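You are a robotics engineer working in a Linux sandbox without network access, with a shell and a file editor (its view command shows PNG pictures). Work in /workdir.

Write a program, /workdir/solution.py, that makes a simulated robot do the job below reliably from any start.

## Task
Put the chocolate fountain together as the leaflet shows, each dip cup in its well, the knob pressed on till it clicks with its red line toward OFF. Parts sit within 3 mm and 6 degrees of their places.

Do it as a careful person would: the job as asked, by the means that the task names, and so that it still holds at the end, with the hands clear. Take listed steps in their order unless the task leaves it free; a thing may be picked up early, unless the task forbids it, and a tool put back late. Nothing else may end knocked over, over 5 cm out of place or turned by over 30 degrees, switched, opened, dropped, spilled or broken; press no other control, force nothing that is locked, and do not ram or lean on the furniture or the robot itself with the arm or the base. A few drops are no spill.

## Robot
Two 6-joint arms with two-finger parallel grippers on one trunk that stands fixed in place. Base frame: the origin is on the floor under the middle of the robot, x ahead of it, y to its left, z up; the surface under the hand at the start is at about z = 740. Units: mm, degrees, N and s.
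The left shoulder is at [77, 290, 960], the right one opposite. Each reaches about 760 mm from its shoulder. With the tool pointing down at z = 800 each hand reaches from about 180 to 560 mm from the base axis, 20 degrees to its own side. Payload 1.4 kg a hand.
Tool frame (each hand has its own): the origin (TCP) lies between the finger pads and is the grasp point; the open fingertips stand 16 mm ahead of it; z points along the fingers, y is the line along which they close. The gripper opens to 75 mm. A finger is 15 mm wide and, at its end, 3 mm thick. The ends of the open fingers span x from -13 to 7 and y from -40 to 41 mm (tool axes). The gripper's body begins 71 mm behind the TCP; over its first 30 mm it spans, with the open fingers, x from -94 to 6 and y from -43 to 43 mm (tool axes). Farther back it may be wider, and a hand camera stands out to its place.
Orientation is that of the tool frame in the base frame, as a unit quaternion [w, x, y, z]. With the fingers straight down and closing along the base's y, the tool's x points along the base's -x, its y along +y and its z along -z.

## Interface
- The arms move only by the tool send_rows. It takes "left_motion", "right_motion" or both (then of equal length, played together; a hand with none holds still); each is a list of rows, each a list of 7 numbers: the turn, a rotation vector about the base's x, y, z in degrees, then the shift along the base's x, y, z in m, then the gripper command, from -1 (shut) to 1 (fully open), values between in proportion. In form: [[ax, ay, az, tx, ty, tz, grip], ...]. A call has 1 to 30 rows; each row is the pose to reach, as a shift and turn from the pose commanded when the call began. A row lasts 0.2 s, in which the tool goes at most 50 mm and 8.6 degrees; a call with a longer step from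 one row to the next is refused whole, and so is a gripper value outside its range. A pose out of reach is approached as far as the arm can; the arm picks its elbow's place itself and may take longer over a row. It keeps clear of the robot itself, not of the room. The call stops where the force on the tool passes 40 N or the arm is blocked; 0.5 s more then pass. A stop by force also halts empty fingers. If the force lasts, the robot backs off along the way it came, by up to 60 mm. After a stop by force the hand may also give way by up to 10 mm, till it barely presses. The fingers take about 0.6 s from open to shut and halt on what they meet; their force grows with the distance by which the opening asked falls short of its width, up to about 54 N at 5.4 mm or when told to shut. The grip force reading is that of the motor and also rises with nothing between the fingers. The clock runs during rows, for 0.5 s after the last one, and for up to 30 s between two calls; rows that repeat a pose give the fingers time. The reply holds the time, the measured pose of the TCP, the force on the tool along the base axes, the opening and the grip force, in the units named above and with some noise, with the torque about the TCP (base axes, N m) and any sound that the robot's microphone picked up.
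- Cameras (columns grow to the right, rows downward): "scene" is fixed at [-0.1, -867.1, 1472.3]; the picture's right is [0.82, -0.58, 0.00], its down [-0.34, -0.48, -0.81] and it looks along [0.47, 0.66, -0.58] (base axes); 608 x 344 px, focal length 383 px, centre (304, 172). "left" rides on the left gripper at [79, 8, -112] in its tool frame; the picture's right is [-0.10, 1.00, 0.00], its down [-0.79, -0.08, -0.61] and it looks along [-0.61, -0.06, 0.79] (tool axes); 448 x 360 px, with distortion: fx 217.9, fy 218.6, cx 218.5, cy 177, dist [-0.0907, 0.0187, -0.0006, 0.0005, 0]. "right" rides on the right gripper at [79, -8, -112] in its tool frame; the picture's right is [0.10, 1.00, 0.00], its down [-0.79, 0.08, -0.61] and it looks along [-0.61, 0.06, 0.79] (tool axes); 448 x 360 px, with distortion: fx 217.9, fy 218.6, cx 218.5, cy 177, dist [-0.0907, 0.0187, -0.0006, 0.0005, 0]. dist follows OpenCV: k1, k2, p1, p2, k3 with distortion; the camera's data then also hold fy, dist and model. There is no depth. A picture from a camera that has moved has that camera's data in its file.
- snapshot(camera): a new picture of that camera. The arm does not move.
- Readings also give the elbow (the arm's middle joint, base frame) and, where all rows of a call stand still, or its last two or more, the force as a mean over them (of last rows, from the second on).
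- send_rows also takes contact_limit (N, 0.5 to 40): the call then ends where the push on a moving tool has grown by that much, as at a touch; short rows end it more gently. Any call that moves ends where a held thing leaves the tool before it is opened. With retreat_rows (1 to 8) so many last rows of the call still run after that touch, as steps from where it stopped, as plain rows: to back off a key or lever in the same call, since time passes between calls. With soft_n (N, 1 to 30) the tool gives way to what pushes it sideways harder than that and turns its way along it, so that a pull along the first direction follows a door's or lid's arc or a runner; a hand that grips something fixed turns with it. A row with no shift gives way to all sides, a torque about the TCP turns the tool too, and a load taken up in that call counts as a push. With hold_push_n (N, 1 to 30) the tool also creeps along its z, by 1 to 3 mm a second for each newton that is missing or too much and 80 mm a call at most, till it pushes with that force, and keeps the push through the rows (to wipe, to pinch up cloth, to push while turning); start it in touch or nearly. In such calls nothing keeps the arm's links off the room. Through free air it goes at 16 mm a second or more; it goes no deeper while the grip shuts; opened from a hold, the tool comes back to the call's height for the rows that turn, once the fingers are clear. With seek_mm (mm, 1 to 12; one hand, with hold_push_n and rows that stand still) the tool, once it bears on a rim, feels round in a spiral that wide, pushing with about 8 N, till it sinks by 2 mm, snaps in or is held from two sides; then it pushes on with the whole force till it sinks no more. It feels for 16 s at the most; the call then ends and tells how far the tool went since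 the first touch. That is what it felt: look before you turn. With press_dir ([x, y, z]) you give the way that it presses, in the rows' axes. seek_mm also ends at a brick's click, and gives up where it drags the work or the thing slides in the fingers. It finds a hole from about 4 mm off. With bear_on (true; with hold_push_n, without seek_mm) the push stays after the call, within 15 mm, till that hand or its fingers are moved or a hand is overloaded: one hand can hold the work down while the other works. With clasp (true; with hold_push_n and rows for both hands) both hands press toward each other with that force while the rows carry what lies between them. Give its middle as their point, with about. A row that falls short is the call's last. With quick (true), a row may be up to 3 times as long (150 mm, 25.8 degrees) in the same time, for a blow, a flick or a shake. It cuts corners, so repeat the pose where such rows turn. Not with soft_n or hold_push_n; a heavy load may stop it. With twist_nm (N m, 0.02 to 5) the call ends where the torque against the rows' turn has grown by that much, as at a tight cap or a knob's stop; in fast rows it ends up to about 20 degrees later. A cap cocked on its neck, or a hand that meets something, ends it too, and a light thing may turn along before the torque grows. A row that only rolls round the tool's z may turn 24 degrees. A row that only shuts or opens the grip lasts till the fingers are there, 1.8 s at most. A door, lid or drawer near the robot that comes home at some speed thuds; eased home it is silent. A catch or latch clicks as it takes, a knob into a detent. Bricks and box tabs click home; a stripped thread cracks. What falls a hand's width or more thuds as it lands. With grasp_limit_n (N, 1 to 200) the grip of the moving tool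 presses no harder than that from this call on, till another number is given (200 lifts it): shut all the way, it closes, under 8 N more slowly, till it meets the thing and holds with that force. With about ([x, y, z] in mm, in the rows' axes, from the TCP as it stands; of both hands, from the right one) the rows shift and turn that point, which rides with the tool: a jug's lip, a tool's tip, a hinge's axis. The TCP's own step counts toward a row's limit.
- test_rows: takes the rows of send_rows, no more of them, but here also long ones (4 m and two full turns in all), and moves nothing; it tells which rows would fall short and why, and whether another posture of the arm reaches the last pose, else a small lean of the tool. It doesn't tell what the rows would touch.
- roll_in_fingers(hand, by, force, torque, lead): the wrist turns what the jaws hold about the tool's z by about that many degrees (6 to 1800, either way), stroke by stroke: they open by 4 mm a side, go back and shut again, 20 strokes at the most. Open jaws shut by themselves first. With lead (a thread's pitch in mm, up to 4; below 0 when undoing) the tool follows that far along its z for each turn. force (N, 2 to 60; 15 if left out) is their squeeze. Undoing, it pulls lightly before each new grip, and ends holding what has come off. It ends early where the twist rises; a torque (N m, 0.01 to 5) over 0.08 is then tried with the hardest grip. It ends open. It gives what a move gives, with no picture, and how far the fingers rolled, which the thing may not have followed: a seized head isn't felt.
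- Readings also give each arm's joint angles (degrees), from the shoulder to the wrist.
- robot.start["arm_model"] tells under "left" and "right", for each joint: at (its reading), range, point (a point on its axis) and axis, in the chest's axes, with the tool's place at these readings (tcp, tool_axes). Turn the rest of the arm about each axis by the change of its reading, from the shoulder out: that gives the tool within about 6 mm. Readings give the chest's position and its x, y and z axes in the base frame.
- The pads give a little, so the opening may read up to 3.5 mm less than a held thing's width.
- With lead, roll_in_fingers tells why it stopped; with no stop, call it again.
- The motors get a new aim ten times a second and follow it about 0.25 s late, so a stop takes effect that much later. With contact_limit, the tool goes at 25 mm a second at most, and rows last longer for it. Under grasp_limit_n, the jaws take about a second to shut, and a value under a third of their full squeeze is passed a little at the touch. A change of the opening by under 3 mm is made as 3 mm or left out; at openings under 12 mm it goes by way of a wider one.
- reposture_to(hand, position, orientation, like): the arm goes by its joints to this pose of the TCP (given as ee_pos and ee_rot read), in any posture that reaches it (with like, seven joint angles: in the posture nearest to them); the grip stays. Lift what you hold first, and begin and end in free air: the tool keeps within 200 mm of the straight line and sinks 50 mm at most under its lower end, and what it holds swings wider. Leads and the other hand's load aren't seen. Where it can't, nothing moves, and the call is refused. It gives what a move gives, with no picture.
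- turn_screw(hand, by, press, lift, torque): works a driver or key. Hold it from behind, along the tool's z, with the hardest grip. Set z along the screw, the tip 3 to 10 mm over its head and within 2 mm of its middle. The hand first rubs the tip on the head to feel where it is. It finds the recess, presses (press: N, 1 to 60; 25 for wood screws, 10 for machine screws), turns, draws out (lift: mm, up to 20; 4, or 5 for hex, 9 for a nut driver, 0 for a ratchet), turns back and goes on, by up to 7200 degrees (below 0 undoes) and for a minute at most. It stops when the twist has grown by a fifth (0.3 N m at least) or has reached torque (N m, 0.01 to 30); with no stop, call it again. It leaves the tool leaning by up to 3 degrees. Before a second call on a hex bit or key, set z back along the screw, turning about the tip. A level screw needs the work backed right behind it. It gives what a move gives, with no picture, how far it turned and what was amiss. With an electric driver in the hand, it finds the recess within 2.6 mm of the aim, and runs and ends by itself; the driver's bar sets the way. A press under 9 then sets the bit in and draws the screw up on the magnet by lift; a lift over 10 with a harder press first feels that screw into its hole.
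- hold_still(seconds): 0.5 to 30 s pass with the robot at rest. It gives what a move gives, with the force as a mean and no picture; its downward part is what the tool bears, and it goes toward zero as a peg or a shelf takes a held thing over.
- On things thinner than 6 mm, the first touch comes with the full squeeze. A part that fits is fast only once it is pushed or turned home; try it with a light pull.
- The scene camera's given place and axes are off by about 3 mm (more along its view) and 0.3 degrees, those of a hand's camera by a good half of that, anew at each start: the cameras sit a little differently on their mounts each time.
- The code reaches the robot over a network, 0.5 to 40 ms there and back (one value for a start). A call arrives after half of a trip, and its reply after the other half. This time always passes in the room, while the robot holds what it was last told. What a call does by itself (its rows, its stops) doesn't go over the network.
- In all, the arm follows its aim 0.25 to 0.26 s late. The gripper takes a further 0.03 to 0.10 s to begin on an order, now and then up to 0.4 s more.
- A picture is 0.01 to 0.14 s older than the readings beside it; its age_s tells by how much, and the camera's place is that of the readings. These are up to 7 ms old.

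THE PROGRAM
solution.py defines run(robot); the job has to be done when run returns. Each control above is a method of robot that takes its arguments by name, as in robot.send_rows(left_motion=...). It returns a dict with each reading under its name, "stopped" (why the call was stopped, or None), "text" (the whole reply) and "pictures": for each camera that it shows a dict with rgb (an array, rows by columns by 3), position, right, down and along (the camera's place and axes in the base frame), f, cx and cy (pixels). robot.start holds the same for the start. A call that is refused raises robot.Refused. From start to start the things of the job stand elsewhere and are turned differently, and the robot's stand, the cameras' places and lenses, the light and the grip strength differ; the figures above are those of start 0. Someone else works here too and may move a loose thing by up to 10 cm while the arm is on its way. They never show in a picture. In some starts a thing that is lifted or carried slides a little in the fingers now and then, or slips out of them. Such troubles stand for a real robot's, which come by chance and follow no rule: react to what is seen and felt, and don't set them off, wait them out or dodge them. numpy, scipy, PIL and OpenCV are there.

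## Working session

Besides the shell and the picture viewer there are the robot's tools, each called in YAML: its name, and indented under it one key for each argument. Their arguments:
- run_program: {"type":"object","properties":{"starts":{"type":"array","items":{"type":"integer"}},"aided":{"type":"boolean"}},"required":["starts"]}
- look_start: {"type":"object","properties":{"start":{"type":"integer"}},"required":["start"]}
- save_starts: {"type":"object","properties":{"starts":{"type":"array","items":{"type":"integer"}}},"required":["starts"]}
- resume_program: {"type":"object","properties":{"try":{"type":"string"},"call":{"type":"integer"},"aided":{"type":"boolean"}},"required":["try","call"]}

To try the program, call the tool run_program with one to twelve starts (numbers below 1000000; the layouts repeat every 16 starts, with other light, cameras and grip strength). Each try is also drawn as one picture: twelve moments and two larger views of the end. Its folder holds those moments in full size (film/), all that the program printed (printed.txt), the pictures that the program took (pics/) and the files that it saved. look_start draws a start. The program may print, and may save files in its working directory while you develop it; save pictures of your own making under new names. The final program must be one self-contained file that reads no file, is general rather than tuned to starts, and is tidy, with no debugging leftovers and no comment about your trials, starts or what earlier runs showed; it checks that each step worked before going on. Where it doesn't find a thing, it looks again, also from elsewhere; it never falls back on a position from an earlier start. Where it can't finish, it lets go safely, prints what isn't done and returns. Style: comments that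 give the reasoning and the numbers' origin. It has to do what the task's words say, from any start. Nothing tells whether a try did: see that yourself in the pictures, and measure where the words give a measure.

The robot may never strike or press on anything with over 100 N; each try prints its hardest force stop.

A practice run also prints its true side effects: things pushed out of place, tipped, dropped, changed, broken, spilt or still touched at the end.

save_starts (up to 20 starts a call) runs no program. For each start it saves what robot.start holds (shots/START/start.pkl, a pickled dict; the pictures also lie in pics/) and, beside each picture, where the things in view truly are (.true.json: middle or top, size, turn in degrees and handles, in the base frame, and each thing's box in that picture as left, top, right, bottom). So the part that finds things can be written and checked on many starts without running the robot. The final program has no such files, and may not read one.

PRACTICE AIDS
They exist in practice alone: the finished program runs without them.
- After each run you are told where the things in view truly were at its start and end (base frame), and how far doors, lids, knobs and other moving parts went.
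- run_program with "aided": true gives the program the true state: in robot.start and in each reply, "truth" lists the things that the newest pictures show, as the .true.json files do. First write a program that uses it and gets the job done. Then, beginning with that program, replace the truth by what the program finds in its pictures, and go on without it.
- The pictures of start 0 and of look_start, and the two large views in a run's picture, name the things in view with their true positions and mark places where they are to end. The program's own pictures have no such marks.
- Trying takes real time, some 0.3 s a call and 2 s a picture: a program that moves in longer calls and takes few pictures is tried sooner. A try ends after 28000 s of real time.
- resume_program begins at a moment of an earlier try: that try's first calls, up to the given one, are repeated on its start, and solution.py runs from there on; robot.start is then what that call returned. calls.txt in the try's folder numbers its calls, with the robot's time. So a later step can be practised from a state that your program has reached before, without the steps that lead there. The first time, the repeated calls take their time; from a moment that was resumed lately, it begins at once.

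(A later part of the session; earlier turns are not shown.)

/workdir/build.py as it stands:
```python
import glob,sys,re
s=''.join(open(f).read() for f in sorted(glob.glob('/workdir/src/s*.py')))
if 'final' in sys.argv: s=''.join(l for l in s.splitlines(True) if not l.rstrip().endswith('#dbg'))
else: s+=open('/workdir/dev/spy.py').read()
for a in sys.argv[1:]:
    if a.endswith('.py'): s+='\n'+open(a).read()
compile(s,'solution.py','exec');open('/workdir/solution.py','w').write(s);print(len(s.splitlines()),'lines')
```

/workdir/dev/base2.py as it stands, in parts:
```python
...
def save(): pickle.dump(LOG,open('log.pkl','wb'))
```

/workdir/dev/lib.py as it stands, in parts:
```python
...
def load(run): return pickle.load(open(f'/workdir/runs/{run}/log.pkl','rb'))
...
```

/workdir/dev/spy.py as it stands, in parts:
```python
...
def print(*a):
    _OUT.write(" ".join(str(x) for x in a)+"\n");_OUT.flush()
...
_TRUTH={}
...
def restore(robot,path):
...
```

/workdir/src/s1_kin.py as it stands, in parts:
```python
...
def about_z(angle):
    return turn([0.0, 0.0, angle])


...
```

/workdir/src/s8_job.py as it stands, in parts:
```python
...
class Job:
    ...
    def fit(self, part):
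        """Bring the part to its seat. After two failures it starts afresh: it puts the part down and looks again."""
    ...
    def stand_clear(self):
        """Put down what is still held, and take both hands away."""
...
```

```bash
cd /workdir; cat > dev/e15.py <<'E'
def _find(robot):
    import glob
    p=np.r_[robot.start['left_ee_pos'],robot.start['right_ee_pos']]
    def far(f):
        d=pickle.load(open(f,'rb'));L=pickle.load(open(os.path.dirname(f)+'/calls.pkl','rb'))
        if len(L)<200:return 1e9
        r=[c for c in L[:d['call']+1] if 'left_ee_pos' in c[2]][-1][2]
        return np.linalg.norm(np.r_[r['left_ee_pos'],r['right_ee_pos']]-p)
    return os.path.dirname(min(glob.glob('/workdir/runs/036_start*/ck13.pkl')+glob.glob('/workdir/runs/037_start*/ck13.pkl')+glob.glob('/workdir/runs/041_start*/ck13.pkl'),key=far))
def _true(robot,tag):
    T=robot.snapshot(camera='scene')['truth'];b=([t for t in T if t['name']=='fountain base'] or [_TRUTH['base']])[0]
    a=np.radians(b['yaw']+90);ax=np.array(b['centre'][:2])+18*np.array([np.cos(a),np.sin(a)])
    L=sorted([t for t in T if np.linalg.norm(np.array(t['centre'][:2])-ax)<12 and t['centre'][2]>820],key=lambda t:t['centre'][2])
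    print('TRUE',tag,b['centre'],b['yaw'],[(t['name'].replace('fountain ','')[:5],round(t['centre'][2]),np.array(t['centre'][:2])-ax,t['tilt']) for t in L])
def _run(robot):
    d=_find(robot);print(d)
    job=restore(robot,d+'/ck13.pkl');w=job.world
    real,adj=job.plumb,job.adjust
    def adjust(*a,**k):
        _true(robot,'before');adj(*a,**k);_true(robot,'after %s'%k)
    job.adjust=adjust
    def plumb(crown,move):
        for ang in (40,160,280):
            job.adjust(crown,move,shift=4.5*about_z(ang)[:,0])
            real(crown,move);_true(robot,'END')
    job.plumb=plumb
    job.fit(job.parts[13]);job.stand_clear();_true(robot,'FINAL')
E
python3 build.py dev/e15.py; grep -H "^@ 13" runs/041_start*/out.txt runs/037_start*/out.txt
```

```text
2228 lines
runs/041_start102/out.txt:@ 13 call 408
runs/041_start82/out.txt:@ 13 call 396
runs/041_start83/out.txt:@ 13 call 402
runs/041_start84/out.txt:@ 13 call 375
runs/041_start85/out.txt:@ 13 call 351
runs/041_start87/out.txt:@ 13 call 383
runs/041_start88/out.txt:@ 13 call 423
runs/041_start89/out.txt:@ 13 call 366
runs/041_start90/out.txt:@ 13 call 344
runs/041_start92/out.txt:@ 13 call 359
runs/041_start93/out.txt:@ 13 call 353
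runs/041_start94/out.txt:@ 13 call 363
runs/037_start38/out.txt:@ 13 call 352
runs/037_start70/out.txt:@ 13 call 339
runs/037_start77/out.txt:@ 13 call 456
runs/037_start78/out.txt:@ 13 call 370
runs/037_start79/out.txt:@ 13 call 338
runs/037_start80/out.txt:@ 13 call 352
runs/037_start81/out.txt:@ 13 call 355
runs/037_start86/out.txt:@ 13 call 395
```

resume_program:
  try: "041_start102"
  call: 408
  aided: true

```text
start 102: the program ran to its end; ended at 763 s after 117 calls; force stops 0; side effects: none; picture: runs/043_start102/film.png
truly, at the start (base frame, mm): fountain base middle [563.0, -4.0, 777.0], turned 91.0 degrees; fountain basin middle [493.0, 361.0, 769.0], turned 122.0 degrees; long tower sleeve middle [490.0, 210.0, 762.0], turned -94.0 degrees; large fountain tier middle [680.0, 279.0, 756.0], turned -180.0 degrees; short tower sleeve middle [424.0, 181.0, 755.0], turned 13.0 degrees; medium fountain tier middle [420.0, -258.0, 756.0], turned -90.0 degrees; short tower sleeve middle [424.0, -98.0, 755.0], turned 85.0 degrees; small fountain tier middle [461.0, -388.0, 756.0], turned -179.0 degrees; fountain auger middle [651.0, -392.0, 864.0], turned -88.0 degrees; fountain crown middle [349.0, 159.0, 753.0], turned -107.0 degrees; pink dip cup middle [561.0, -387.0, 763.0], turned -82.0 degrees; teal dip cup middle [456.0, -505.0, 763.0], turned -2.0 degrees; yellow dip cup middle [522.0, -267.0, 763.0], turned -126.0 degrees; purple dip cup middle [618.0, -229.0, 763.0], turned 104.0 degrees; control knob middle [389.0, -154.0, 749.0], turned -4.0 degrees; auger holder middle [651.0, -392.0, 770.0], turned -88.0 degrees
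truly, at the end (base frame, mm): fountain base middle [563.0, -4.0, 777.0], turned 91.0 degrees; fountain basin middle [546.0, -4.0, 835.0], turned 81.0 degrees; long tower sleeve middle [546.0, -4.0, 878.0], turned -115.0 degrees; large fountain tier middle [546.0, -4.0, 908.0], turned 149.0 degrees; short tower sleeve middle [547.0, -4.0, 977.0], turned 14.0 degrees; medium fountain tier middle [547.0, -4.0, 954.0], turned -67.0 degrees; short tower sleeve middle [547.0, -4.0, 931.0], turned 88.0 degrees; small fountain tier middle [546.0, -4.0, 1000.0], turned -134.0 degrees; fountain auger middle [547.0, -5.0, 922.0], turned -45.0 degrees; fountain crown middle [545.0, -5.0, 1021.0], turned -134.0 degrees; pink dip cup middle [605.0, -121.0, 775.0], turned -54.0 degrees; teal dip cup middle [526.0, -122.0, 775.0], turned 46.0 degrees; yellow dip cup middle [601.0, 115.0, 775.0], turned -108.0 degrees; purple dip cup middle [521.0, 114.0, 775.0], turned 126.0 degrees
```

```bash
cd /workdir; grep -E "TRUE|plumb|watch|UNABLE|Trace|Error|STOP" runs/043_start102/out.txt | cut -c1-420; ls runs/043_start102/pics | tail -12
```

```text
TRUE before [563.0, -4.0, 777.0] 91.0 [('basin', 835, array([1. , 0.3]), 0), ('large', 908, array([1. , 0.3]), 0), ('auger', 922, array([ 2. , -0.7]), 0), ('mediu', 954, array([2. , 0.3]), 0), ('short', 977, array([2. , 0.3]), 0), ('small', 1000, array([2. , 0.3]), 0), ('crown', 1021, array([1. , 0.3]), 0)]
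TRUE after {'shift': array([3.4, 2.9, 0. ])} [563.0, -4.0, 777.0] 91.0 [('basin', 835, array([1. , 0.3]), 0), ('large', 908, array([1. , 0.3]), 0), ('auger', 922, array([3. , 0.3]), 1), ('mediu', 954, array([2. , 0.3]), 0), ('short', 977, array([3. , 1.3]), 0), ('small', 1000, array([4. , 1.3]), 0), ('crown', 1021, array([4. , 1.3]), 0)]
  watch 20 [476.2 180.8 976.9] [ 0.6 -0.7 -0.4] [1. 1. 1.]
  watch 16 [ 460.7 -149.2 1004.3] [ 0.6  0.5 -0.6] [ 0.6 -0.7 -0.4]
  plumb [array([-0.9,  0.4]), array([ 0.1, -0.2]), array([0.2, 0. ]), array([0.8, 0.4]), array([0.9, 0.8]), array([1.5, 1.2]), array([2.6, 1.7]), array([1.2, 0.4]), array([3.6, 2.1])]
TRUE before [563.0, -4.0, 777.0] 91.0 [('basin', 835, array([1. , 0.3]), 0), ('long ', 878, array([1. , 0.3]), 0), ('large', 908, array([1. , 0.3]), 0), ('auger', 922, array([3. , 0.3]), 1), ('short', 931, array([2. , 0.3]), 0), ('mediu', 954, array([2. , 0.3]), 0), ('short', 977, array([3. , 1.3]), 0), ('small', 1000, array([4. , 1.3]), 0), ('crown', 1021, array([4. , 1.3]), 0)]
TRUE after {'shift': array([-3.6, -2.1, -0. ])} [563.0, -4.0, 777.0] 91.0 [('basin', 835, array([1. , 0.3]), 0), ('long ', 878, array([1. , 0.3]), 0), ('large', 908, array([1. , 0.3]), 0), ('auger', 922, array([ 1. , -0.7]), 0), ('short', 931, array([2. , 0.3]), 0), ('mediu', 954, array([2. , 0.3]), 0), ('short', 977, array([2. , 0.3]), 0), ('small', 1000, array([1. , 0.3]), 0), ('crown', 1021, array([-0. ,  0.3]), 0
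  watch 20 [476.  181.  976.9] [ 0.6 -0.7 -0.4] [1. 1. 1.]
  watch 16 [ 460.7 -148.9 1004.3] [ 0.6  0.5 -0.6] [ 0.6 -0.7 -0.4]
  plumb [array([-0.9,  0.4]), array([ 0.3, -0.3]), array([0.5, 0.2]), array([1. , 0.5]), array([1.1, 0.8]), array([1.2, 1.3]), array([0.7, 1.5]), array([0.7, 0.1]), array([-0. ,  1.1])]
TRUE END [563.0, -4.0, 777.0] 91.0 [('basin', 835, array([1. , 0.3]), 0), ('long ', 878, array([1. , 0.3]), 0), ('large', 908, array([1. , 0.3]), 0), ('auger', 922, array([ 1. , -0.7]), 0), ('short', 931, array([2. , 0.3]), 0), ('mediu', 954, array([2. , 0.3]), 0), ('short', 977, array([2. , 0.3]), 0), ('small', 1000, array([1. , 0.3]), 0), ('crown', 1021, array([-0. ,  0.3]), 0)]
TRUE before [563.0, -4.0, 777.0] 91.0 [('basin', 835, array([1. , 0.3]), 0), ('long ', 878, array([1. , 0.3]), 0), ('large', 908, array([1. , 0.3]), 0), ('auger', 922, array([ 1. , -0.7]), 0), ('short', 931, array([2. , 0.3]), 0), ('mediu', 954, array([2. , 0.3]), 0), ('short', 977, array([2. , 0.3]), 0), ('small', 1000, array([1. , 0.3]), 0), ('crown', 1021, array([-0. ,  0.3]), 0)]
TRUE after {'shift': array([-4.2,  1.5,  0. ])} [563.0, -4.0, 777.0] 91.0 [('basin', 835, array([1. , 0.3]), 0), ('long ', 878, array([1. , 0.3]), 0), ('large', 908, array([1. , 0.3]), 0), ('auger', 922, array([1. , 0.3]), 0), ('short', 931, array([2. , 0.3]), 0), ('mediu', 954, array([2. , 0.3]), 0), ('short', 977, array([2. , 1.3]), 0), ('small', 1000, array([1. , 1.3]), 0), ('crown', 1021, array([1. , 1.3]), 0)]
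  watch 19 [ 459.1  156.3 1004.3] [ 0.6 -0.5 -0.6] [1. 1. 1.]
  watch 17 [ 380.2  -50.7 1004.3] [ 0.6  0.5 -0.6] [ 0.6 -0.5 -0.6]
  plumb [array([-1. ,  0.4]), array([ 0.2, -0.3]), array([0.4, 0.5]), array([1. , 1.1]), array([1.1, 1.3]), array([0.9, 1.6]), array([0.1, 1.9]), array([0.4, 0.8]), array([-0.3,  2.2])]
TRUE before [563.0, -4.0, 777.0] 91.0 [('basin', 835, array([1. , 0.3]), 0), ('long ', 878, array([1. , 0.3]), 0), ('large', 908, array([1. , 0.3]), 0), ('auger', 922, array([1. , 0.3]), 0), ('short', 931, array([2. , 0.3]), 0), ('mediu', 954, array([2. , 0.3]), 0), ('short', 977, array([2. , 1.3]), 0), ('small', 1000, array([1. , 1.3]), 0), ('crown', 1021, array([1. , 1.3]), 0)]
TRUE after {'shift': array([ 0.3, -2.2, -0. ])} [563.0, -4.0, 777.0] 91.0 [('basin', 835, array([1. , 0.3]), 0), ('long ', 878, array([1. , 0.3]), 0), ('large', 908, array([1. , 0.3]), 0), ('auger', 922, array([ 1. , -0.7]), 0), ('short', 931, array([2. , 0.3]), 0), ('mediu', 954, array([2. , 0.3]), 0), ('short', 977, array([2. , 1.3]), 0), ('small', 1000, array([1. , 1.3]), 0), ('crown', 1021, array([-0. ,  1.3]), 0
  watch 19 [ 459.   156.5 1004.3] [ 0.6 -0.5 -0.6] [1. 1. 1.]
  watch 17 [ 380.1  -50.6 1004.3] [ 0.6  0.5 -0.6] [ 0.6 -0.5 -0.6]
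  plumb [array([-1. ,  0.4]), array([ 0.2, -0.3]), array([0.5, 0.4]), array([1.2, 1.2]), array([1.1, 1.2]), array([1.1, 1.6]), array([0.4, 1.8]), array([0.5, 0.6]), array([-0.5,  1.9])]
TRUE END [563.0, -4.0, 777.0] 91.0 [('basin', 835, array([1. , 0.3]), 0), ('long ', 878, array([1. , 0.3]), 0), ('large', 908, array([1. , 0.3]), 0), ('auger', 922, array([ 1. , -0.7]), 0), ('short', 931, array([2. , 0.3]), 0), ('mediu', 954, array([2. , 0.3]), 0), ('short', 977, array([2. , 1.3]), 0), ('small', 1000, array([1. , 1.3]), 0), ('crown', 1021, array([-0. ,  1.3]), 0)]
TRUE before [563.0, -4.0, 777.0] 91.0 [('basin', 835, array([1. , 0.3]), 0), ('long ', 878, array([1. , 0.3]), 0), ('large', 908, array([1. , 0.3]), 0), ('auger', 922, array([ 1. , -0.7]), 0), ('short', 931, array([2. , 0.3]), 0), ('mediu', 954, array([2. , 0.3]), 0), ('short', 977, array([2. , 1.3]), 0), ('small', 1000, array([1. , 1.3]), 0), ('crown', 1021, array([-0. ,  1.3]), 0)]
TRUE after {'shift': array([ 0.8, -4.4,  0. ])} [563.0, -4.0, 777.0] 91.0 [('basin', 835, array([1. , 0.3]), 0), ('long ', 878, array([1. , 0.3]), 0), ('large', 908, array([1. , 0.3]), 0), ('auger', 922, array([ 2. , -0.7]), 0), ('short', 931, array([2. , 0.3]), 0), ('mediu', 954, array([2. , 0.3]), 0), ('short', 977, array([2. , 0.3]), 0), ('small', 1000, array([1. , 0.3]), 0), ('crown', 1021, array([-0. , -0.7]), 0
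  watch 18 [ 459.1  156.3 1004.3] [ 0.6 -0.5 -0.6] [1. 1. 1.]
  watch 17 [ 380.2  -50.7 1004.3] [ 0.6  0.5 -0.6] [ 0.6 -0.5 -0.6]
  plumb [array([-1. ,  0.3]), array([ 0.2, -0.3]), array([0.5, 0.5]), array([1.1, 1.2]), array([1.1, 1.2]), array([0.9, 1.6]), array([0.2, 1.2]), array([ 1. , -0.2]), array([-0.3,  0.8])]
TRUE END [563.0, -4.0, 777.0] 91.0 [('basin', 835, array([1. , 0.3]), 0), ('long ', 878, array([1. , 0.3]), 0), ('large', 908, array([1. , 0.3]), 0), ('auger', 922, array([ 2. , -0.7]), 0), ('short', 931, array([2. , 0.3]), 0), ('mediu', 954, array([2. , 0.3]), 0), ('short', 977, array([2. , 0.3]), 0), ('small', 1000, array([1. , 0.3]), 0), ('crown', 1021, array([-0. , -0.7]), 0)]
TRUE FINAL [563.0, -4.0, 777.0] 91.0 [('basin', 835, array([1. , 0.3]), 0), ('long ', 878, array([1. , 0.3]), 0), ('large', 908, array([1. , 0.3]), 0), ('auger', 922, array([ 2. , -0.7]), 0), ('short', 931, array([2. , 0.3]), 0), ('mediu', 954, array([2. , 0.3]), 0), ('short', 977, array([2. , 0.3]), 0), ('small', 1000, array([1. , 0.3]), 0), ('crown', 1021, array([-0. , -0.7]), 0)]
560_right.json
560_right.png
561_scene.json
561_scene.png
564_left.json
564_left.png
565_right.json
565_right.png
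566_scene.json
566_scene.png
569_scene.json
569_scene.png
```

```bash
cd /workdir; python3 -c "
from PIL import Image
ims=[Image.open('runs/043_start102/pics/%s.png'%n) for n in ('564_left','565_right')]
o=Image.new('RGB',(896,360))
for i,m in enumerate(ims):o.paste(m,(448*i,0))
o.resize((1344,540)).save('v/a.png')"
cat > dev/e16.py <<'E'
def _true(robot,tag):
    T=robot.snapshot(camera='scene')['truth'];b=([t for t in T if t['name']=='fountain base'] or [_TRUTH['base']])[0]
    a=np.radians(b['yaw']+90);ax=np.array(b['centre'][:2])+18*np.array([np.cos(a),np.sin(a)])
    L=sorted([t for t in T if np.linalg.norm(np.array(t['centre'][:2])-ax)<12 and t['centre'][2]>820],key=lambda t:t['centre'][2])
    print('TRUE',tag,b['centre'][:2],b['yaw'],' '.join('%s%d:%.1f,%.1f/%d'%(t['name'].replace('fountain ','')[:2],round(t['centre'][2]),*(np.array(t['centre'][:2])-ax),t['tilt']) for t in L))
_plumb,_adjust=Job.plumb,Job.adjust
def _adj(job,part,move,**k):
    if part.name=='crown':_true(job.arms.robot,'before')
    _adjust(job,part,move,**k)
    if part.name=='crown':_true(job.arms.robot,'after %s'%k.get('shift'))
def _pl(job,crown,move):
    _plumb(job,crown,move);_true(job.arms.robot,'END1')
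    job.adjust(crown,move,shift=5*about_z(job.arms.reply['clock']*137)[:,0])
    _plumb(job,crown,move);_true(job.arms.robot,'END2')
Job.plumb,Job.adjust=_pl,_adj
E
python3 build.py dev/e16.py
```

```text
2216 lines
```

View /workdir/v/a.png

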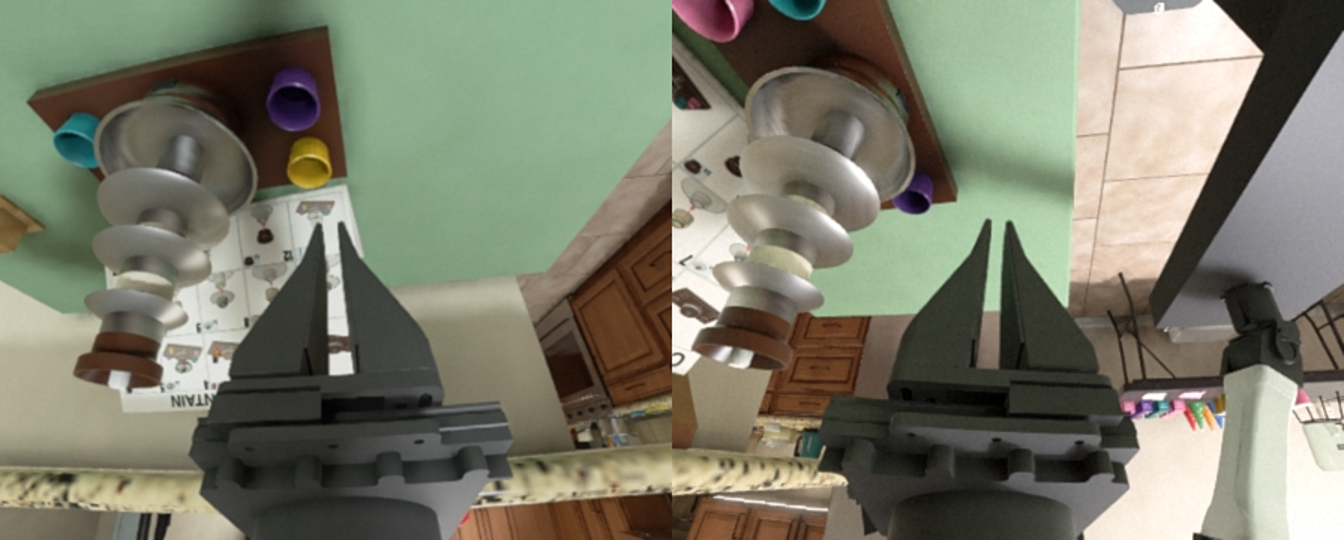

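run_program:
  starts: [95,96,97,98,99,100,103,104,106,109,110,118]
  aided: true

```text
start 95: the program ran to its end; ended at 598 s after 402 calls; force stops 0; side effects: none; picture: runs/044_start95/film.png
truly, at the start (base frame, mm): fountain base middle [494.0, -165.0, 777.0], turned -91.0 degrees; fountain basin middle [366.0, 153.0, 769.0], turned 121.0 degrees; long tower sleeve middle [519.0, 122.0, 762.0], turned 70.0 degrees; large fountain tier middle [619.0, 221.0, 756.0], turned -89.0 degrees; short tower sleeve middle [681.0, 18.0, 755.0], turned 47.0 degrees; medium fountain tier middle [326.0, -457.0, 756.0], turned -25.0 degrees; short tower sleeve middle [332.0, -142.0, 755.0], turned 144.0 degrees; small fountain tier middle [480.0, -399.0, 756.0], turned 108.0 degrees; fountain auger middle [592.0, -485.0, 864.0], turned -98.0 degrees; fountain crown middle [325.0, -6.0, 753.0], turned -81.0 degrees; pink dip cup middle [479.0, -647.0, 763.0], turned 53.0 degrees; teal dip cup middle [438.0, -537.0, 763.0], turned -97.0 degrees; yellow dip cup middle [329.0, -660.0, 763.0], turned 29.0 degrees; purple dip cup middle [361.0, -279.0, 763.0], turned 85.0 degrees; control knob middle [323.0, -219.0, 749.0], turned -144.0 degrees; auger holder middle [592.0, -485.0, 770.0], turned -98.0 degrees
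truly, at the end (base frame, mm): fountain base middle [494.0, -165.0, 777.0], turned -91.0 degrees; fountain basin middle [513.0, -166.0, 835.0], turned 85.0 degrees; long tower sleeve middle [513.0, -166.0, 878.0], turned 43.0 degrees; large fountain tier middle [514.0, -166.0, 908.0], turned -111.0 degrees; short tower sleeve middle [513.0, -166.0, 931.0], turned 21.0 degrees; medium fountain tier middle [513.0, -166.0, 954.0], turned 38.0 degrees; short tower sleeve middle [513.0, -166.0, 977.0], turned 129.0 degrees; small fountain tier middle [513.0, -167.0, 1000.0], turned 126.0 degrees; fountain auger middle [514.0, -166.0, 922.0], turned -61.0 degrees; fountain crown middle [512.0, -167.0, 1021.0], turned -117.0 degrees; pink dip cup middle [456.0, -46.0, 775.0], turned 126.0 degrees; teal dip cup middle [536.0, -48.0, 775.0], turned -37.0 degrees; yellow dip cup middle [453.0, -282.0, 775.0], turned 86.0 degrees; purple dip cup middle [532.0, -284.0, 775.0], turned 82.0 degrees; control knob middle [428.0, -164.0, 775.0], turned -92.0 degrees; auger holder middle [591.0, -484.0, 770.0], turned -98.0 degrees

start 96: the program ran to its end; ended at 598 s after 405 calls; force stops 0; side effects: none; picture: runs/044_start96/film.png
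truly, at the start (base frame, mm): fountain base middle [504.0, -23.0, 777.0], turned -93.0 degrees; fountain basin middle [408.0, 392.0, 769.0], turned -115.0 degrees; long tower sleeve middle [366.0, 130.0, 762.0], turned 65.0 degrees; large fountain tier middle [644.0, 407.0, 756.0], turned -152.0 degrees; short tower sleeve middle [484.0, 204.0, 755.0], turned 178.0 degrees; medium fountain tier middle [325.0, -284.0, 756.0], turned 108.0 degrees; short tower sleeve middle [338.0, -97.0, 755.0], turned 59.0 degrees; small fountain tier middle [397.0, -472.0, 756.0], turned -35.0 degrees; fountain auger middle [653.0, -320.0, 864.0], turned -113.0 degrees; fountain crown middle [401.0, 238.0, 753.0], turned 143.0 degrees; pink dip cup middle [506.0, -383.0, 763.0], turned -25.0 degrees; teal dip cup middle [621.0, -531.0, 763.0], turned -4.0 degrees; yellow dip cup middle [426.0, -230.0, 763.0], turned 7.0 degrees; purple dip cup middle [545.0, -301.0, 763.0], turned -55.0 degrees; control knob middle [342.0, -19.0, 749.0], turned -53.0 degrees
truly, at the end (base frame, mm): fountain base middle [504.0, -23.0, 777.0], turned -93.0 degrees; fountain basin middle [522.0, -23.0, 835.0], turned -165.0 degrees; long tower sleeve middle [522.0, -23.0, 878.0], turned 59.0 degrees; large fountain tier middle [522.0, -23.0, 908.0], turned 168.0 degrees; short tower sleeve middle [522.0, -24.0, 931.0], turned 155.0 degrees; medium fountain tier middle [522.0, -24.0, 954.0], turned 86.0 degrees; short tower sleeve middle [522.0, -25.0, 977.0], turned 78.0 degrees; small fountain tier middle [523.0, -24.0, 1000.0], turned 24.0 degrees; fountain auger middle [523.0, -23.0, 922.0], turned -78.0 degrees; fountain crown middle [523.0, -24.0, 1021.0], turned 111.0 degrees; pink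 dip cup middle [471.0, 98.0, 775.0], turned 31.0 degrees; teal dip cup middle [549.0, 93.0, 775.0], turned 59.0 degrees; yellow dip cup middle [459.0, -138.0, 775.0], turned -19.0 degrees; purple dip cup middle [538.0, -142.0, 775.0], turned -41.0 degrees; control knob middle [438.0, -19.0, 775.0], turned -94.0 degrees

start 97: the program ran to its end; ended at 968 s after 625 calls; force stops 0; side effects: none; picture: runs/044_start97/film.png
truly, at the start (base frame, mm): fountain base middle [494.0, -15.0, 777.0], turned -92.0 degrees; fountain basin middle [358.0, 434.0, 769.0], turned -139.0 degrees; long tower sleeve middle [565.0, 363.0, 762.0], turned -114.0 degrees; large fountain tier middle [714.0, 411.0, 756.0], turned -30.0 degrees; short tower sleeve middle [510.0, 208.0, 755.0], turned 32.0 degrees; medium fountain tier middle [298.0, -221.0, 756.0], turned -127.0 degrees; short tower sleeve middle [324.0, -87.0, 755.0], turned 83.0 degrees; small fountain tier middle [356.0, -360.0, 756.0], turned -54.0 degrees; fountain auger middle [585.0, -305.0, 864.0], turned -90.0 degrees; fountain crown middle [330.0, 92.0, 753.0], turned -96.0 degrees; pink dip cup middle [463.0, -293.0, 763.0], turned 6.0 degrees; teal dip cup middle [601.0, -430.0, 763.0], turned -8.0 degrees; yellow dip cup middle [425.0, -226.0, 763.0], turned 0.0 degrees; purple dip cup middle [696.0, -295.0, 763.0], turned 139.0 degrees; control knob middle [300.0, 231.0, 749.0], turned -67.0 degrees; auger holder middle [585.0, -305.0, 770.0], turned -90.0 degrees
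truly, at the end (base frame, mm): fountain base middle [494.0, -15.0, 777.0], turned -92.0 degrees; fountain basin middle [512.0, -16.0, 835.0], turned 168.0 degrees; long tower sleeve middle [513.0, -16.0, 878.0], turned -149.0 degrees; large fountain tier middle [513.0, -17.0, 908.0], turned -57.0 degrees; short tower sleeve middle [512.0, -17.0, 977.0], turned 9.0 degrees; medium fountain tier middle [513.0, -17.0, 954.0], turned -84.0 degrees; short tower sleeve middle [513.0, -17.0, 931.0], turned 104.0 degrees; small fountain tier middle [513.0, -16.0, 1000.0], turned 9.0 degrees; fountain auger middle [513.0, -16.0, 922.0], turned -58.0 degrees; fountain crown middle [513.0, -16.0, 1021.0], turned -126.0 degrees; pink dip cup middle [459.0, 105.0, 775.0], turned 81.0 degrees; teal dip cup middle [538.0, 102.0, 775.0], turned 43.0 degrees; yellow dip cup middle [450.0, -131.0, 775.0], turned -19.0 degrees; purple dip cup middle [530.0, -134.0, 775.0], turned -127.0 degrees; control knob middle [428.0, -12.0, 775.0], turned -93.0 degrees; auger holder middle [584.0, -305.0, 770.0], turned -90.0 degrees

start 98: the program ran to its end; ended at 703 s after 473 calls; force stops 0; side effects: none; picture: runs/044_start98/film.png
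truly, at the start (base frame, mm): fountain base middle [525.0, 80.0, 777.0], turned -90.0 degrees; fountain basin middle [424.0, 385.0, 769.0], turned -85.0 degrees; long tower sleeve middle [553.0, 297.0, 762.0], turned -106.0 degrees; large fountain tier middle [617.0, 441.0, 756.0], turned 97.0 degrees; short tower sleeve middle [677.0, 203.0, 755.0], turned -1.0 degrees; medium fountain tier middle [383.0, -154.0, 756.0], turned 110.0 degrees; short tower sleeve middle [375.0, -14.0, 755.0], turned 134.0 degrees; small fountain tier middle [417.0, -274.0, 756.0], turned 92.0 degrees; fountain auger middle [558.0, -310.0, 864.0], turned -102.0 degrees; fountain crown middle [374.0, 210.0, 753.0], turned -58.0 degrees; pink dip cup middle [426.0, -403.0, 763.0], turned 83.0 degrees; teal dip cup middle [498.0, -172.0, 763.0], turned 85.0 degrees; yellow dip cup middle [551.0, -410.0, 763.0], turned -8.0 degrees; purple dip cup middle [662.0, -75.0, 763.0], turned 21.0 degrees; control knob middle [675.0, 55.0, 749.0], turned 46.0 degrees; auger holder middle [558.0, -310.0, 770.0], turned -102.0 degrees
truly, at the end (base frame, mm): fountain base middle [525.0, 80.0, 777.0], turned -90.0 degrees; fountain basin middle [543.0, 80.0, 835.0], turned -122.0 degrees; long tower sleeve middle [543.0, 80.0, 878.0], turned -126.0 degrees; large fountain tier middle [544.0, 80.0, 908.0], turned 58.0 degrees; short tower sleeve middle [544.0, 80.0, 977.0], turned 0.0 degrees; medium fountain tier middle [545.0, 80.0, 954.0], turned 132.0 degrees; short tower sleeve middle [544.0, 80.0, 931.0], turned 154.0 degrees; small fountain tier middle [544.0, 79.0, 1000.0], turned 135.0 degrees; fountain auger middle [544.0, 79.0, 922.0], turned -63.0 degrees; fountain crown middle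 [543.0, 79.0, 1021.0], turned -40.0 degrees; pink dip cup middle [486.0, 199.0, 775.0], turned 149.0 degrees; teal dip cup middle [566.0, 198.0, 775.0], turned 121.0 degrees; yellow dip cup middle [485.0, -39.0, 775.0], turned 33.0 degrees; purple dip cup middle [566.0, -38.0, 775.0], turned 28.0 degrees; control knob middle [459.0, 80.0, 775.0], turned -89.0 degrees; auger holder middle [555.0, -310.0, 770.0], turned -102.0 degrees

start 99: the program ran to its end; ended at 708 s after 465 calls; force stops 0; side effects: none; picture: runs/044_start99/film.png
truly, at the start (base frame, mm): fountain base middle [498.0, 70.0, 777.0], turned -93.0 degrees; fountain basin middle [384.0, 367.0, 769.0], turned -159.0 degrees; long tower sleeve middle [350.0, 193.0, 762.0], turned 84.0 degrees; large fountain tier middle [579.0, 398.0, 756.0], turned -86.0 degrees; short tower sleeve middle [701.0, 274.0, 755.0], turned 157.0 degrees; medium fountain tier middle [327.0, -197.0, 756.0], turned -34.0 degrees; short tower sleeve middle [324.0, -28.0, 755.0], turned -67.0 degrees; small fountain tier middle [371.0, -447.0, 756.0], turned 114.0 degrees; fountain auger middle [644.0, -286.0, 864.0], turned -102.0 degrees; fountain crown middle [283.0, 99.0, 753.0], turned -56.0 degrees; pink dip cup middle [569.0, -434.0, 763.0], turned -94.0 degrees; teal dip cup middle [358.0, -318.0, 763.0], turned -104.0 degrees; yellow dip cup middle [451.0, -237.0, 763.0], turned 34.0 degrees; purple dip cup middle [537.0, -277.0, 763.0], turned -133.0 degrees; control knob middle [532.0, -133.0, 749.0], turned -77.0 degrees; auger holder middle [644.0, -286.0, 770.0], turned -102.0 degrees
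truly, at the end (base frame, mm): fountain base middle [498.0, 70.0, 777.0], turned -93.0 degrees; fountain basin middle [516.0, 69.0, 835.0], turned 163.0 degrees; long tower sleeve middle [516.0, 69.0, 878.0], turned 79.0 degrees; large fountain tier middle [516.0, 70.0, 908.0], turned -125.0 degrees; short tower sleeve middle [515.0, 69.0, 977.0], turned 169.0 degrees; medium fountain tier middle [516.0, 69.0, 954.0], turned -2.0 degrees; short tower sleeve middle [516.0, 69.0, 931.0], turned -41.0 degrees; small fountain tier middle [515.0, 69.0, 1000.0], turned -151.0 degrees; fountain auger middle [516.0, 69.0, 922.0], turned -64.0 degrees; fountain crown middle [515.0, 69.0, 1021.0], turned -5.0 degrees; pink dip cup middle [464.0, 191.0, 775.0], turned -28.0 degrees; teal dip cup middle [544.0, 186.0, 775.0], turned -23.0 degrees; yellow dip cup middle [452.0, -45.0, 775.0], turned 58.0 degrees; purple dip cup middle [531.0, -49.0, 775.0], turned -108.0 degrees; control knob middle [432.0, 74.0, 775.0], turned -93.0 degrees

start 100: the program ran to its end; ended at 607 s after 412 calls; force stops 0; side effects: none; picture: runs/044_start100/film.png
truly, at the start (base frame, mm): fountain base middle [511.0, -24.0, 777.0], turned -93.0 degrees; fountain basin middle [341.0, 335.0, 769.0], turned -64.0 degrees; long tower sleeve middle [496.0, 280.0, 762.0], turned 61.0 degrees; large fountain tier middle [523.0, 436.0, 756.0], turned 12.0 degrees; short tower sleeve middle [586.0, 262.0, 755.0], turned -94.0 degrees; medium fountain tier middle [393.0, -309.0, 756.0], turned -154.0 degrees; short tower sleeve middle [363.0, -96.0, 755.0], turned -159.0 degrees; small fountain tier middle [344.0, -539.0, 756.0], turned -46.0 degrees; fountain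 auger middle [676.0, -297.0, 864.0], turned -84.0 degrees; fountain crown middle [342.0, 10.0, 753.0], turned 99.0 degrees; pink dip cup middle [485.0, -536.0, 763.0], turned 8.0 degrees; teal dip cup middle [684.0, -450.0, 763.0], turned -164.0 degrees; yellow dip cup middle [511.0, -272.0, 763.0], turned 84.0 degrees; purple dip cup middle [456.0, -455.0, 763.0], turned 167.0 degrees; control knob middle [323.0, 85.0, 749.0], turned 65.0 degrees
truly, at the end (base frame, mm): fountain base middle [511.0, -24.0, 777.0], turned -93.0 degrees; fountain basin middle [530.0, -25.0, 835.0], turned -132.0 degrees; long tower sleeve middle [530.0, -26.0, 878.0], turned 30.0 degrees; large fountain tier middle [530.0, -26.0, 908.0], turned -40.0 degrees; short tower sleeve middle [530.0, -26.0, 931.0], turned -125.0 degrees; medium fountain tier middle [531.0, -26.0, 954.0], turned -128.0 degrees; short tower sleeve middle [531.0, -26.0, 977.0], turned -142.0 degrees; small fountain tier middle [531.0, -25.0, 1000.0], turned 34.0 degrees; fountain auger middle [531.0, -25.0, 922.0], turned -53.0 degrees; fountain crown middle [530.0, -25.0, 1021.0], turned 70.0 degrees; pink dip cup middle [477.0, 97.0, 775.0], turned 82.0 degrees; teal dip cup middle [558.0, 91.0, 775.0], turned -142.0 degrees; yellow dip cup middle [465.0, -139.0, 775.0], turned 100.0 degrees; purple dip cup middle [545.0, -144.0, 775.0], turned -154.0 degrees; control knob middle [445.0, -20.0, 775.0], turned -93.0 degrees

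start 103: the program ran to its end; ended at 622 s after 427 calls; force stops 0; side effects: none; picture: runs/044_start103/film.png
truly, at the start (base frame, mm): fountain base middle [511.0, 23.0, 777.0], turned -97.0 degrees; fountain basin middle [393.0, 420.0, 769.0], turned 66.0 degrees; long tower sleeve middle [713.0, 255.0, 762.0], turned -4.0 degrees; large fountain tier middle [664.0, 402.0, 756.0], turned 46.0 degrees; short tower sleeve middle [417.0, 272.0, 755.0], turned -115.0 degrees; medium fountain tier middle [367.0, -225.0, 756.0], turned 106.0 degrees; short tower sleeve middle [334.0, -54.0, 755.0], turned 167.0 degrees; small fountain tier middle [298.0, -379.0, 756.0], turned -134.0 degrees; fountain auger middle [588.0, -248.0, 864.0], turned -93.0 degrees; fountain crown middle [322.0, 191.0, 753.0], turned -96.0 degrees; pink dip cup middle [445.0, -371.0, 763.0], turned 93.0 degrees; teal dip cup middle [445.0, -440.0, 763.0], turned -84.0 degrees; yellow dip cup middle [623.0, -366.0, 763.0], turned -56.0 degrees; purple dip cup middle [497.0, -205.0, 763.0], turned 153.0 degrees; control knob middle [302.0, 49.0, 749.0], turned -52.0 degrees; auger holder middle [588.0, -248.0, 770.0], turned -93.0 degrees
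truly, at the end (base frame, mm): fountain base middle [511.0, 23.0, 777.0], turned -97.0 degrees; fountain basin middle [530.0, 21.0, 835.0], turned 24.0 degrees; long tower sleeve middle [530.0, 21.0, 878.0], turned -13.0 degrees; large fountain tier middle [531.0, 21.0, 908.0], turned 5.0 degrees; short tower sleeve middle [531.0, 21.0, 931.0], turned -142.0 degrees; medium fountain tier middle [531.0, 20.0, 954.0], turned 129.0 degrees; short tower sleeve middle [531.0, 21.0, 977.0], turned -171.0 degrees; small fountain tier middle [531.0, 21.0, 1000.0], turned -34.0 degrees; fountain auger middle [530.0, 21.0, 922.0], turned -66.0 degrees; fountain crown middle [530.0, 21.0, 1021.0], turned -54.0 degrees; pink dip cup middle [488.0, 145.0, 775.0], turned 150.0 degrees; teal dip cup middle [567.0, 135.0, 775.0], turned 23.0 degrees; yellow dip cup middle [458.0, -89.0, 775.0], turned -22.0 degrees; purple dip cup middle [536.0, -100.0, 775.0], turned 173.0 degrees; control knob middle [446.0, 31.0, 775.0], turned -98.0 degrees

start 104: the program ran to its end; ended at 721 s after 473 calls; force stops 0; side effects: none; picture: runs/044_start104/film.png
truly, at the start (base frame, mm): fountain base middle [492.0, 100.0, 777.0], turned -91.0 degrees; fountain basin middle [404.0, 398.0, 769.0], turned -118.0 degrees; long tower sleeve middle [293.0, 108.0, 762.0], turned -96.0 degrees; large fountain tier middle [664.0, 353.0, 756.0], turned 10.0 degrees; short tower sleeve middle [536.0, 551.0, 755.0], turned 1.0 degrees; medium fountain tier middle [316.0, -119.0, 756.0], turned 68.0 degrees; short tower sleeve middle [299.0, 3.0, 755.0], turned -81.0 degrees; small fountain tier middle [340.0, -304.0, 756.0], turned 59.0 degrees; fountain auger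 middle [519.0, -242.0, 864.0], turned -90.0 degrees; fountain crown middle [338.0, 232.0, 753.0], turned 142.0 degrees; pink dip cup middle [438.0, -458.0, 763.0], turned 20.0 degrees; teal dip cup middle [672.0, -255.0, 763.0], turned -142.0 degrees; yellow dip cup middle [543.0, -372.0, 763.0], turned -130.0 degrees; purple dip cup middle [565.0, -121.0, 763.0], turned 80.0 degrees; control knob middle [359.0, 99.0, 749.0], turned -98.0 degrees; auger holder middle [519.0, -242.0, 770.0], turned -90.0 degrees
truly, at the end (base frame, mm): fountain base middle [492.0, 100.0, 777.0], turned -91.0 degrees; fountain basin middle [511.0, 100.0, 835.0], turned -158.0 degrees; long tower sleeve middle [511.0, 100.0, 878.0], turned -68.0 degrees; large fountain tier middle [512.0, 100.0, 908.0], turned -18.0 degrees; short tower sleeve middle [511.0, 100.0, 977.0], turned -49.0 degrees; medium fountain tier middle [512.0, 100.0, 954.0], turned 99.0 degrees; short tower sleeve middle [512.0, 100.0, 931.0], turned -51.0 degrees; small fountain tier middle [510.0, 100.0, 1000.0], turned 51.0 degrees; fountain auger middle [511.0, 99.0, 922.0], turned -68.0 degrees; fountain crown middle [510.0, 100.0, 1021.0], turned 169.0 degrees; pink dip cup middle [454.0, 219.0, 775.0], turned 94.0 degrees; teal dip cup middle [534.0, 218.0, 775.0], turned -118.0 degrees; yellow dip cup middle [450.0, -17.0, 775.0], turned -79.0 degrees; purple dip cup middle [530.0, -18.0, 775.0], turned 92.0 degrees; control knob middle [426.0, 101.0, 775.0], turned -90.0 degrees; auger holder middle [519.0, -241.0, 770.0], turned -90.0 degrees

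start 106: the program ran to its end; ended at 415 s after 189 calls; force stops 0; side effects: none; picture: runs/044_start106/film.png
truly, at the start (base frame, mm): fountain base middle [500.0, 19.0, 777.0], turned -86.0 degrees; fountain basin middle [371.0, 361.0, 769.0], turned 24.0 degrees; long tower sleeve middle [530.0, 226.0, 762.0], turned -98.0 degrees; large fountain tier middle [628.0, 413.0, 756.0], turned -172.0 degrees; short tower sleeve middle [604.0, 263.0, 755.0], turned -12.0 degrees; medium fountain tier middle [398.0, -227.0, 756.0], turned -140.0 degrees; short tower sleeve middle [331.0, 7.0, 755.0], turned -63.0 degrees; small fountain tier middle [362.0, -371.0, 756.0], turned 93.0 degrees; fountain auger middle [587.0, -293.0, 864.0], turned -88.0 degrees; fountain crown middle [352.0, 140.0, 753.0], turned -79.0 degrees; pink dip cup middle [732.0, -294.0, 763.0], turned -168.0 degrees; teal dip cup middle [506.0, -387.0, 763.0], turned 99.0 degrees; yellow dip cup middle [643.0, -393.0, 763.0], turned 79.0 degrees; purple dip cup middle [571.0, -195.0, 763.0], turned -88.0 degrees; control knob middle [343.0, -127.0, 749.0], turned -84.0 degrees; auger holder middle [587.0, -293.0, 770.0], turned -88.0 degrees
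truly, at the end (base frame, mm): fountain base middle [500.0, 19.0, 777.0], turned -86.0 degrees; fountain basin middle [371.0, 361.0, 769.0], turned 24.0 degrees; long tower sleeve middle [530.0, 226.0, 762.0], turned -98.0 degrees; large fountain tier middle [628.0, 413.0, 756.0], turned -172.0 degrees; short tower sleeve middle [604.0, 263.0, 755.0], turned -12.0 degrees; medium fountain tier middle [398.0, -227.0, 756.0], turned -140.0 degrees; short tower sleeve middle [331.0, 7.0, 755.0], turned -63.0 degrees; small fountain tier middle [362.0, -371.0, 756.0], turned 93.0 degrees; fountain auger middle [587.0, -293.0, 864.0], turned -88.0 degrees; fountain crown middle [352.0, 140.0, 753.0], turned -79.0 degrees; pink dip cup middle [800.0, -361.0, 763.0], turned -167.0 degrees; teal dip cup middle [533.0, 140.0, 775.0], turned 166.0 degrees; yellow dip cup middle [643.0, -393.0, 763.0], turned 79.0 degrees; purple dip cup middle [571.0, -195.0, 763.0], turned -88.0 degrees; control knob middle [434.0, 14.0, 775.0], turned -87.0 degrees; auger holder middle [587.0, -293.0, 770.0], turned -88.0 degrees

start 109: the program ran to its end; ended at 612 s after 410 calls; force stops 0; side effects: none; picture: runs/044_start109/film.png
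truly, at the start (base frame, mm): fountain base middle [507.0, 32.0, 777.0], turned -100.0 degrees; fountain basin middle [349.0, 380.0, 769.0], turned -125.0 degrees; long tower sleeve middle [731.0, 255.0, 762.0], turned 131.0 degrees; large fountain tier middle [544.0, 405.0, 756.0], turned -73.0 degrees; short tower sleeve middle [628.0, 265.0, 755.0], turned -76.0 degrees; medium fountain tier middle [327.0, -171.0, 756.0], turned -176.0 degrees; short tower sleeve middle [297.0, -56.0, 755.0], turned -33.0 degrees; small fountain tier middle [405.0, -345.0, 756.0], turned 8.0 degrees; fountain auger middle [612.0, -347.0, 864.0], turned -92.0 degrees; fountain crown middle [345.0, 189.0, 753.0], turned 4.0 degrees; pink dip cup middle [594.0, -191.0, 763.0], turned -97.0 degrees; teal dip cup middle [621.0, -475.0, 763.0], turned 131.0 degrees; yellow dip cup middle [470.0, -236.0, 763.0], turned -92.0 degrees; purple dip cup middle [521.0, -349.0, 763.0], turned 38.0 degrees; control knob middle [367.0, 50.0, 749.0], turned 82.0 degrees
truly, at the end (base frame, mm): fountain base middle [507.0, 32.0, 777.0], turned -100.0 degrees; fountain basin middle [524.0, 29.0, 835.0], turned -172.0 degrees; long tower sleeve middle [524.0, 29.0, 878.0], turned 92.0 degrees; large fountain tier middle [525.0, 28.0, 908.0], turned -115.0 degrees; short tower sleeve middle [525.0, 28.0, 931.0], turned -96.0 degrees; medium fountain tier middle [525.0, 28.0, 954.0], turned -143.0 degrees; short tower sleeve middle [525.0, 29.0, 977.0], turned -6.0 degrees; small fountain tier middle [525.0, 28.0, 1000.0], turned 31.0 degrees; fountain auger middle [524.0, 29.0, 922.0], turned -51.0 degrees; fountain crown middle [524.0, 28.0, 1021.0], turned 36.0 degrees; pink dip cup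 middle [488.0, 156.0, 775.0], turned -50.0 degrees; teal dip cup middle [567.0, 141.0, 775.0], turned 168.0 degrees; yellow dip cup middle [448.0, -77.0, 775.0], turned -71.0 degrees; purple dip cup middle [526.0, -90.0, 775.0], turned 67.0 degrees; control knob middle [442.0, 44.0, 775.0], turned -101.0 degrees; auger holder middle [611.0, -347.0, 770.0], turned -91.0 degrees

start 110: the program ran to its end; ended at 610 s after 419 calls; force stops 0; side effects: none; picture: runs/044_start110/film.png
truly, at the start (base frame, mm): fountain base middle [514.0, -26.0, 777.0], turned -97.0 degrees; fountain basin middle [391.0, 342.0, 769.0], turned -107.0 degrees; long tower sleeve middle [564.0, 197.0, 762.0], turned -17.0 degrees; large fountain tier middle [589.0, 318.0, 756.0], turned -105.0 degrees; short tower sleeve middle [423.0, 192.0, 755.0], turned -54.0 degrees; medium fountain tier middle [322.0, -304.0, 756.0], turned -39.0 degrees; short tower sleeve middle [322.0, -36.0, 755.0], turned 142.0 degrees; small fountain tier middle [324.0, -491.0, 756.0], turned 103.0 degrees; fountain auger middle [564.0, -357.0, 864.0], turned -86.0 degrees; fountain crown middle [321.0, 183.0, 753.0], turned 93.0 degrees; pink dip cup middle [473.0, -358.0, 763.0], turned -20.0 degrees; teal dip cup middle [567.0, -483.0, 763.0], turned -140.0 degrees; yellow dip cup middle [440.0, -485.0, 763.0], turned -67.0 degrees; purple dip cup middle [510.0, -264.0, 763.0], turned 25.0 degrees; control knob middle [350.0, 76.0, 749.0], turned -81.0 degrees; auger holder middle [564.0, -357.0, 770.0], turned -86.0 degrees
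truly, at the end (base frame, mm): fountain base middle [514.0, -26.0, 777.0], turned -97.0 degrees; fountain basin middle [533.0, -28.0, 835.0], turned -148.0 degrees; long tower sleeve middle [533.0, -29.0, 878.0], turned -36.0 degrees; large fountain tier middle [533.0, -29.0, 908.0], turned -146.0 degrees; short tower sleeve middle [534.0, -29.0, 931.0], turned -73.0 degrees; medium fountain tier middle [534.0, -29.0, 954.0], turned -60.0 degrees; short tower sleeve middle [533.0, -29.0, 977.0], turned 120.0 degrees; small fountain tier middle [533.0, -29.0, 1000.0], turned -164.0 degrees; fountain auger middle [533.0, -28.0, 922.0], turned -49.0 degrees; fountain crown middle [532.0, -29.0, 1021.0], turned 62.0 degrees; pink dip cup middle [489.0, 95.0, 775.0], turned 31.0 degrees; teal dip cup middle [568.0, 86.0, 775.0], turned -80.0 degrees; yellow dip cup middle [461.0, -138.0, 775.0], turned -19.0 degrees; purple dip cup middle [540.0, -147.0, 775.0], turned 36.0 degrees; control knob middle [449.0, -18.0, 775.0], turned -98.0 degrees; auger holder middle [563.0, -357.0, 770.0], turned -86.0 degrees

start 118: the program ran to its end; ended at 648 s after 433 calls; force stops 0; side effects: none; picture: runs/044_start118/film.png
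truly, at the start (base frame, mm): fountain base middle [563.0, -4.0, 777.0], turned 91.0 degrees; fountain basin middle [493.0, 361.0, 769.0], turned 122.0 degrees; long tower sleeve middle [490.0, 210.0, 762.0], turned -94.0 degrees; large fountain tier middle [680.0, 279.0, 756.0], turned -180.0 degrees; short tower sleeve middle [424.0, 181.0, 755.0], turned 13.0 degrees; medium fountain tier middle [420.0, -258.0, 756.0], turned -90.0 degrees; short tower sleeve middle [424.0, -98.0, 755.0], turned 85.0 degrees; small fountain tier middle [461.0, -388.0, 756.0], turned -179.0 degrees; fountain auger middle [651.0, -392.0, 864.0], turned -88.0 degrees; fountain crown middle [349.0, 159.0, 753.0], turned -107.0 degrees; pink dip cup middle [561.0, -387.0, 763.0], turned -82.0 degrees; teal dip cup middle [456.0, -505.0, 763.0], turned -2.0 degrees; yellow dip cup middle [522.0, -267.0, 763.0], turned -126.0 degrees; purple dip cup middle [618.0, -229.0, 763.0], turned 104.0 degrees; control knob middle [389.0, -154.0, 749.0], turned -4.0 degrees; auger holder middle [651.0, -392.0, 770.0], turned -88.0 degrees
truly, at the end (base frame, mm): fountain base middle [563.0, -4.0, 777.0], turned 91.0 degrees; fountain basin middle [546.0, -4.0, 835.0], turned 81.0 degrees; long tower sleeve middle [546.0, -4.0, 878.0], turned -114.0 degrees; large fountain tier middle [546.0, -5.0, 908.0], turned 160.0 degrees; short tower sleeve middle [547.0, -4.0, 931.0], turned 10.0 degrees; medium fountain tier middle [547.0, -4.0, 954.0], turned -66.0 degrees; short tower sleeve middle [546.0, -4.0, 977.0], turned 88.0 degrees; small fountain tier middle [546.0, -5.0, 1000.0], turned -134.0 degrees; fountain auger middle [545.0, -4.0, 922.0], turned -46.0 degrees; fountain crown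 middle [546.0, -5.0, 1021.0], turned -133.0 degrees; pink dip cup middle [606.0, -121.0, 775.0], turned -54.0 degrees; teal dip cup middle [526.0, -122.0, 775.0], turned 46.0 degrees; yellow dip cup middle [601.0, 115.0, 775.0], turned -105.0 degrees; purple dip cup middle [521.0, 114.0, 775.0], turned 125.0 degrees
```

```bash
cd /workdir; cat runs/044_start106/printed.txt; awk '/^@ 2 /,0' runs/044_start106/out.txt | cut -c1-230 | head -70
```

```text
@ 2 call 68
pink cup 115.4
  direct 173.9 take [1000000.      191.9] leave [4.2 4.5]
  plan 173.9 right [ 60.6  31.  381.1] None
  sightings []
  #71 r0.81 base 0.00 rest [-0.2 -0.3 -0.1] | pink c 0.97/68 nudge [ 0.4 -3.4  0.   0.   0. ] seat [ 247.3 -448.8  -12. ] lean 0.0 | err [-2.3 -2.2  0.5] tilt 0 
  settle 1 [0.6 1.2 1.7] [-0.2  0.4  0.1]
  jump? right 0.07 -> 0.17 of 54 [ 3.9  8.3  1.6  0.2 -0.1 -0.2]
  #73 r0.07 base 0.00 rest [-0.1 -0.2 -0. ] | pink c 0.07/54 nudge [ 0.4 -3.4  0.   0.   0. ] seat [ 247.3 -448.8  -12. ] lean 0.0 | err [-65.5  69.4   0.5] tilt 0 
  VACANT pink cup 0.06850163048595778
  UNABLE it has gone from between the fingers
pink cup 135.7
  MISSING ['pink cup']
pink c 0.45
  direct 6445.0 take [1000000.    14660.8] leave [4.2 4.7]
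  plan 6445.0 right [ 64.5 353.  381.7] None
  UNABLE no grasp is in reach and clear of other things
pink cup 160.3
  direct 6445.0 take [1000000.    14660.8] leave [4.2 4.7]
  plan 6445.0 right [ 64.5 353.  381.7] None
  UNABLE no grasp is in reach and clear of other things
pink cup 160.3
  MISSING []
  direct 6687.7 take [1000000.    15070.4] leave [4.2 4.7]
  plan 6687.7 right [ 64.8 353.3 380.5] None
  UNABLE no grasp is in reach and clear of other things
pink cup 211.5
  direct 6687.7 take [1000000.    15070.4] leave [4.2 4.7]
  plan 6687.7 right [ 64.8 353.3 380.5] None
  UNABLE no grasp is in reach and clear of other things
pink cup 211.5
  MISSING []
  direct 6467.7 take [1000000.    15558.9] leave [4.2 4.7]
  plan 6467.7 right [ 65.  353.4 381. ] None
  UNABLE no grasp is in reach and clear of other things
pink cup 262.9
  direct 6467.7 take [1000000.    15558.9] leave [4.2 4.7]
  plan 6467.7 right [ 65.  353.4 381. ] None
  UNABLE no grasp is in reach and clear of other things
pink cup 262.9
  MISSING []
  direct 1000004.1 take [1000000. 1000000.] leave [4.2 4.7]
  plan 1000004.1 left [ 22.8 227.  336.8] None
  UNABLE no grasp is in reach and clear of other things
pink cup 312.7
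  direct 1000004.1 take [1000000. 1000000.] leave [4.2 4.7]
  plan 1000004.1 left [ 22.8 227.  336.8] None
  UNABLE no grasp is in reach and clear of other things
pink cup 312.7
  MISSING []
  direct 1000004.1 take [1000000. 1000000.] leave [4.2 4.7]
  plan 1000004.1 left [ 22.8 227.  336.8] None
  UNABLE no grasp is in reach and clear of other things
pink cup 364.1
  direct 1000004.1 take [1000000. 1000000.] leave [4.2 4.7]
  plan 1000004.1 left [ 22.8 227.  336.8] None
  UNABLE no grasp is in reach and clear of other things
pink cup 364.1
  MISSING []
  direct 1000004.1 take [1000000. 1000000.] leave [4.2 4.7]
  plan 1000004.1 left [ 22.9 227.1 336.8] None
  UNABLE no grasp is in reach and clear of other things
Stopped at the pink cup: no grasp is in reach and clear of other things. Not in place: pink cup, purple cup, yellow cup, basin, long sleeve, large tier, short sleeve, medium tier, short sleeve, small tier, auger, crown
```

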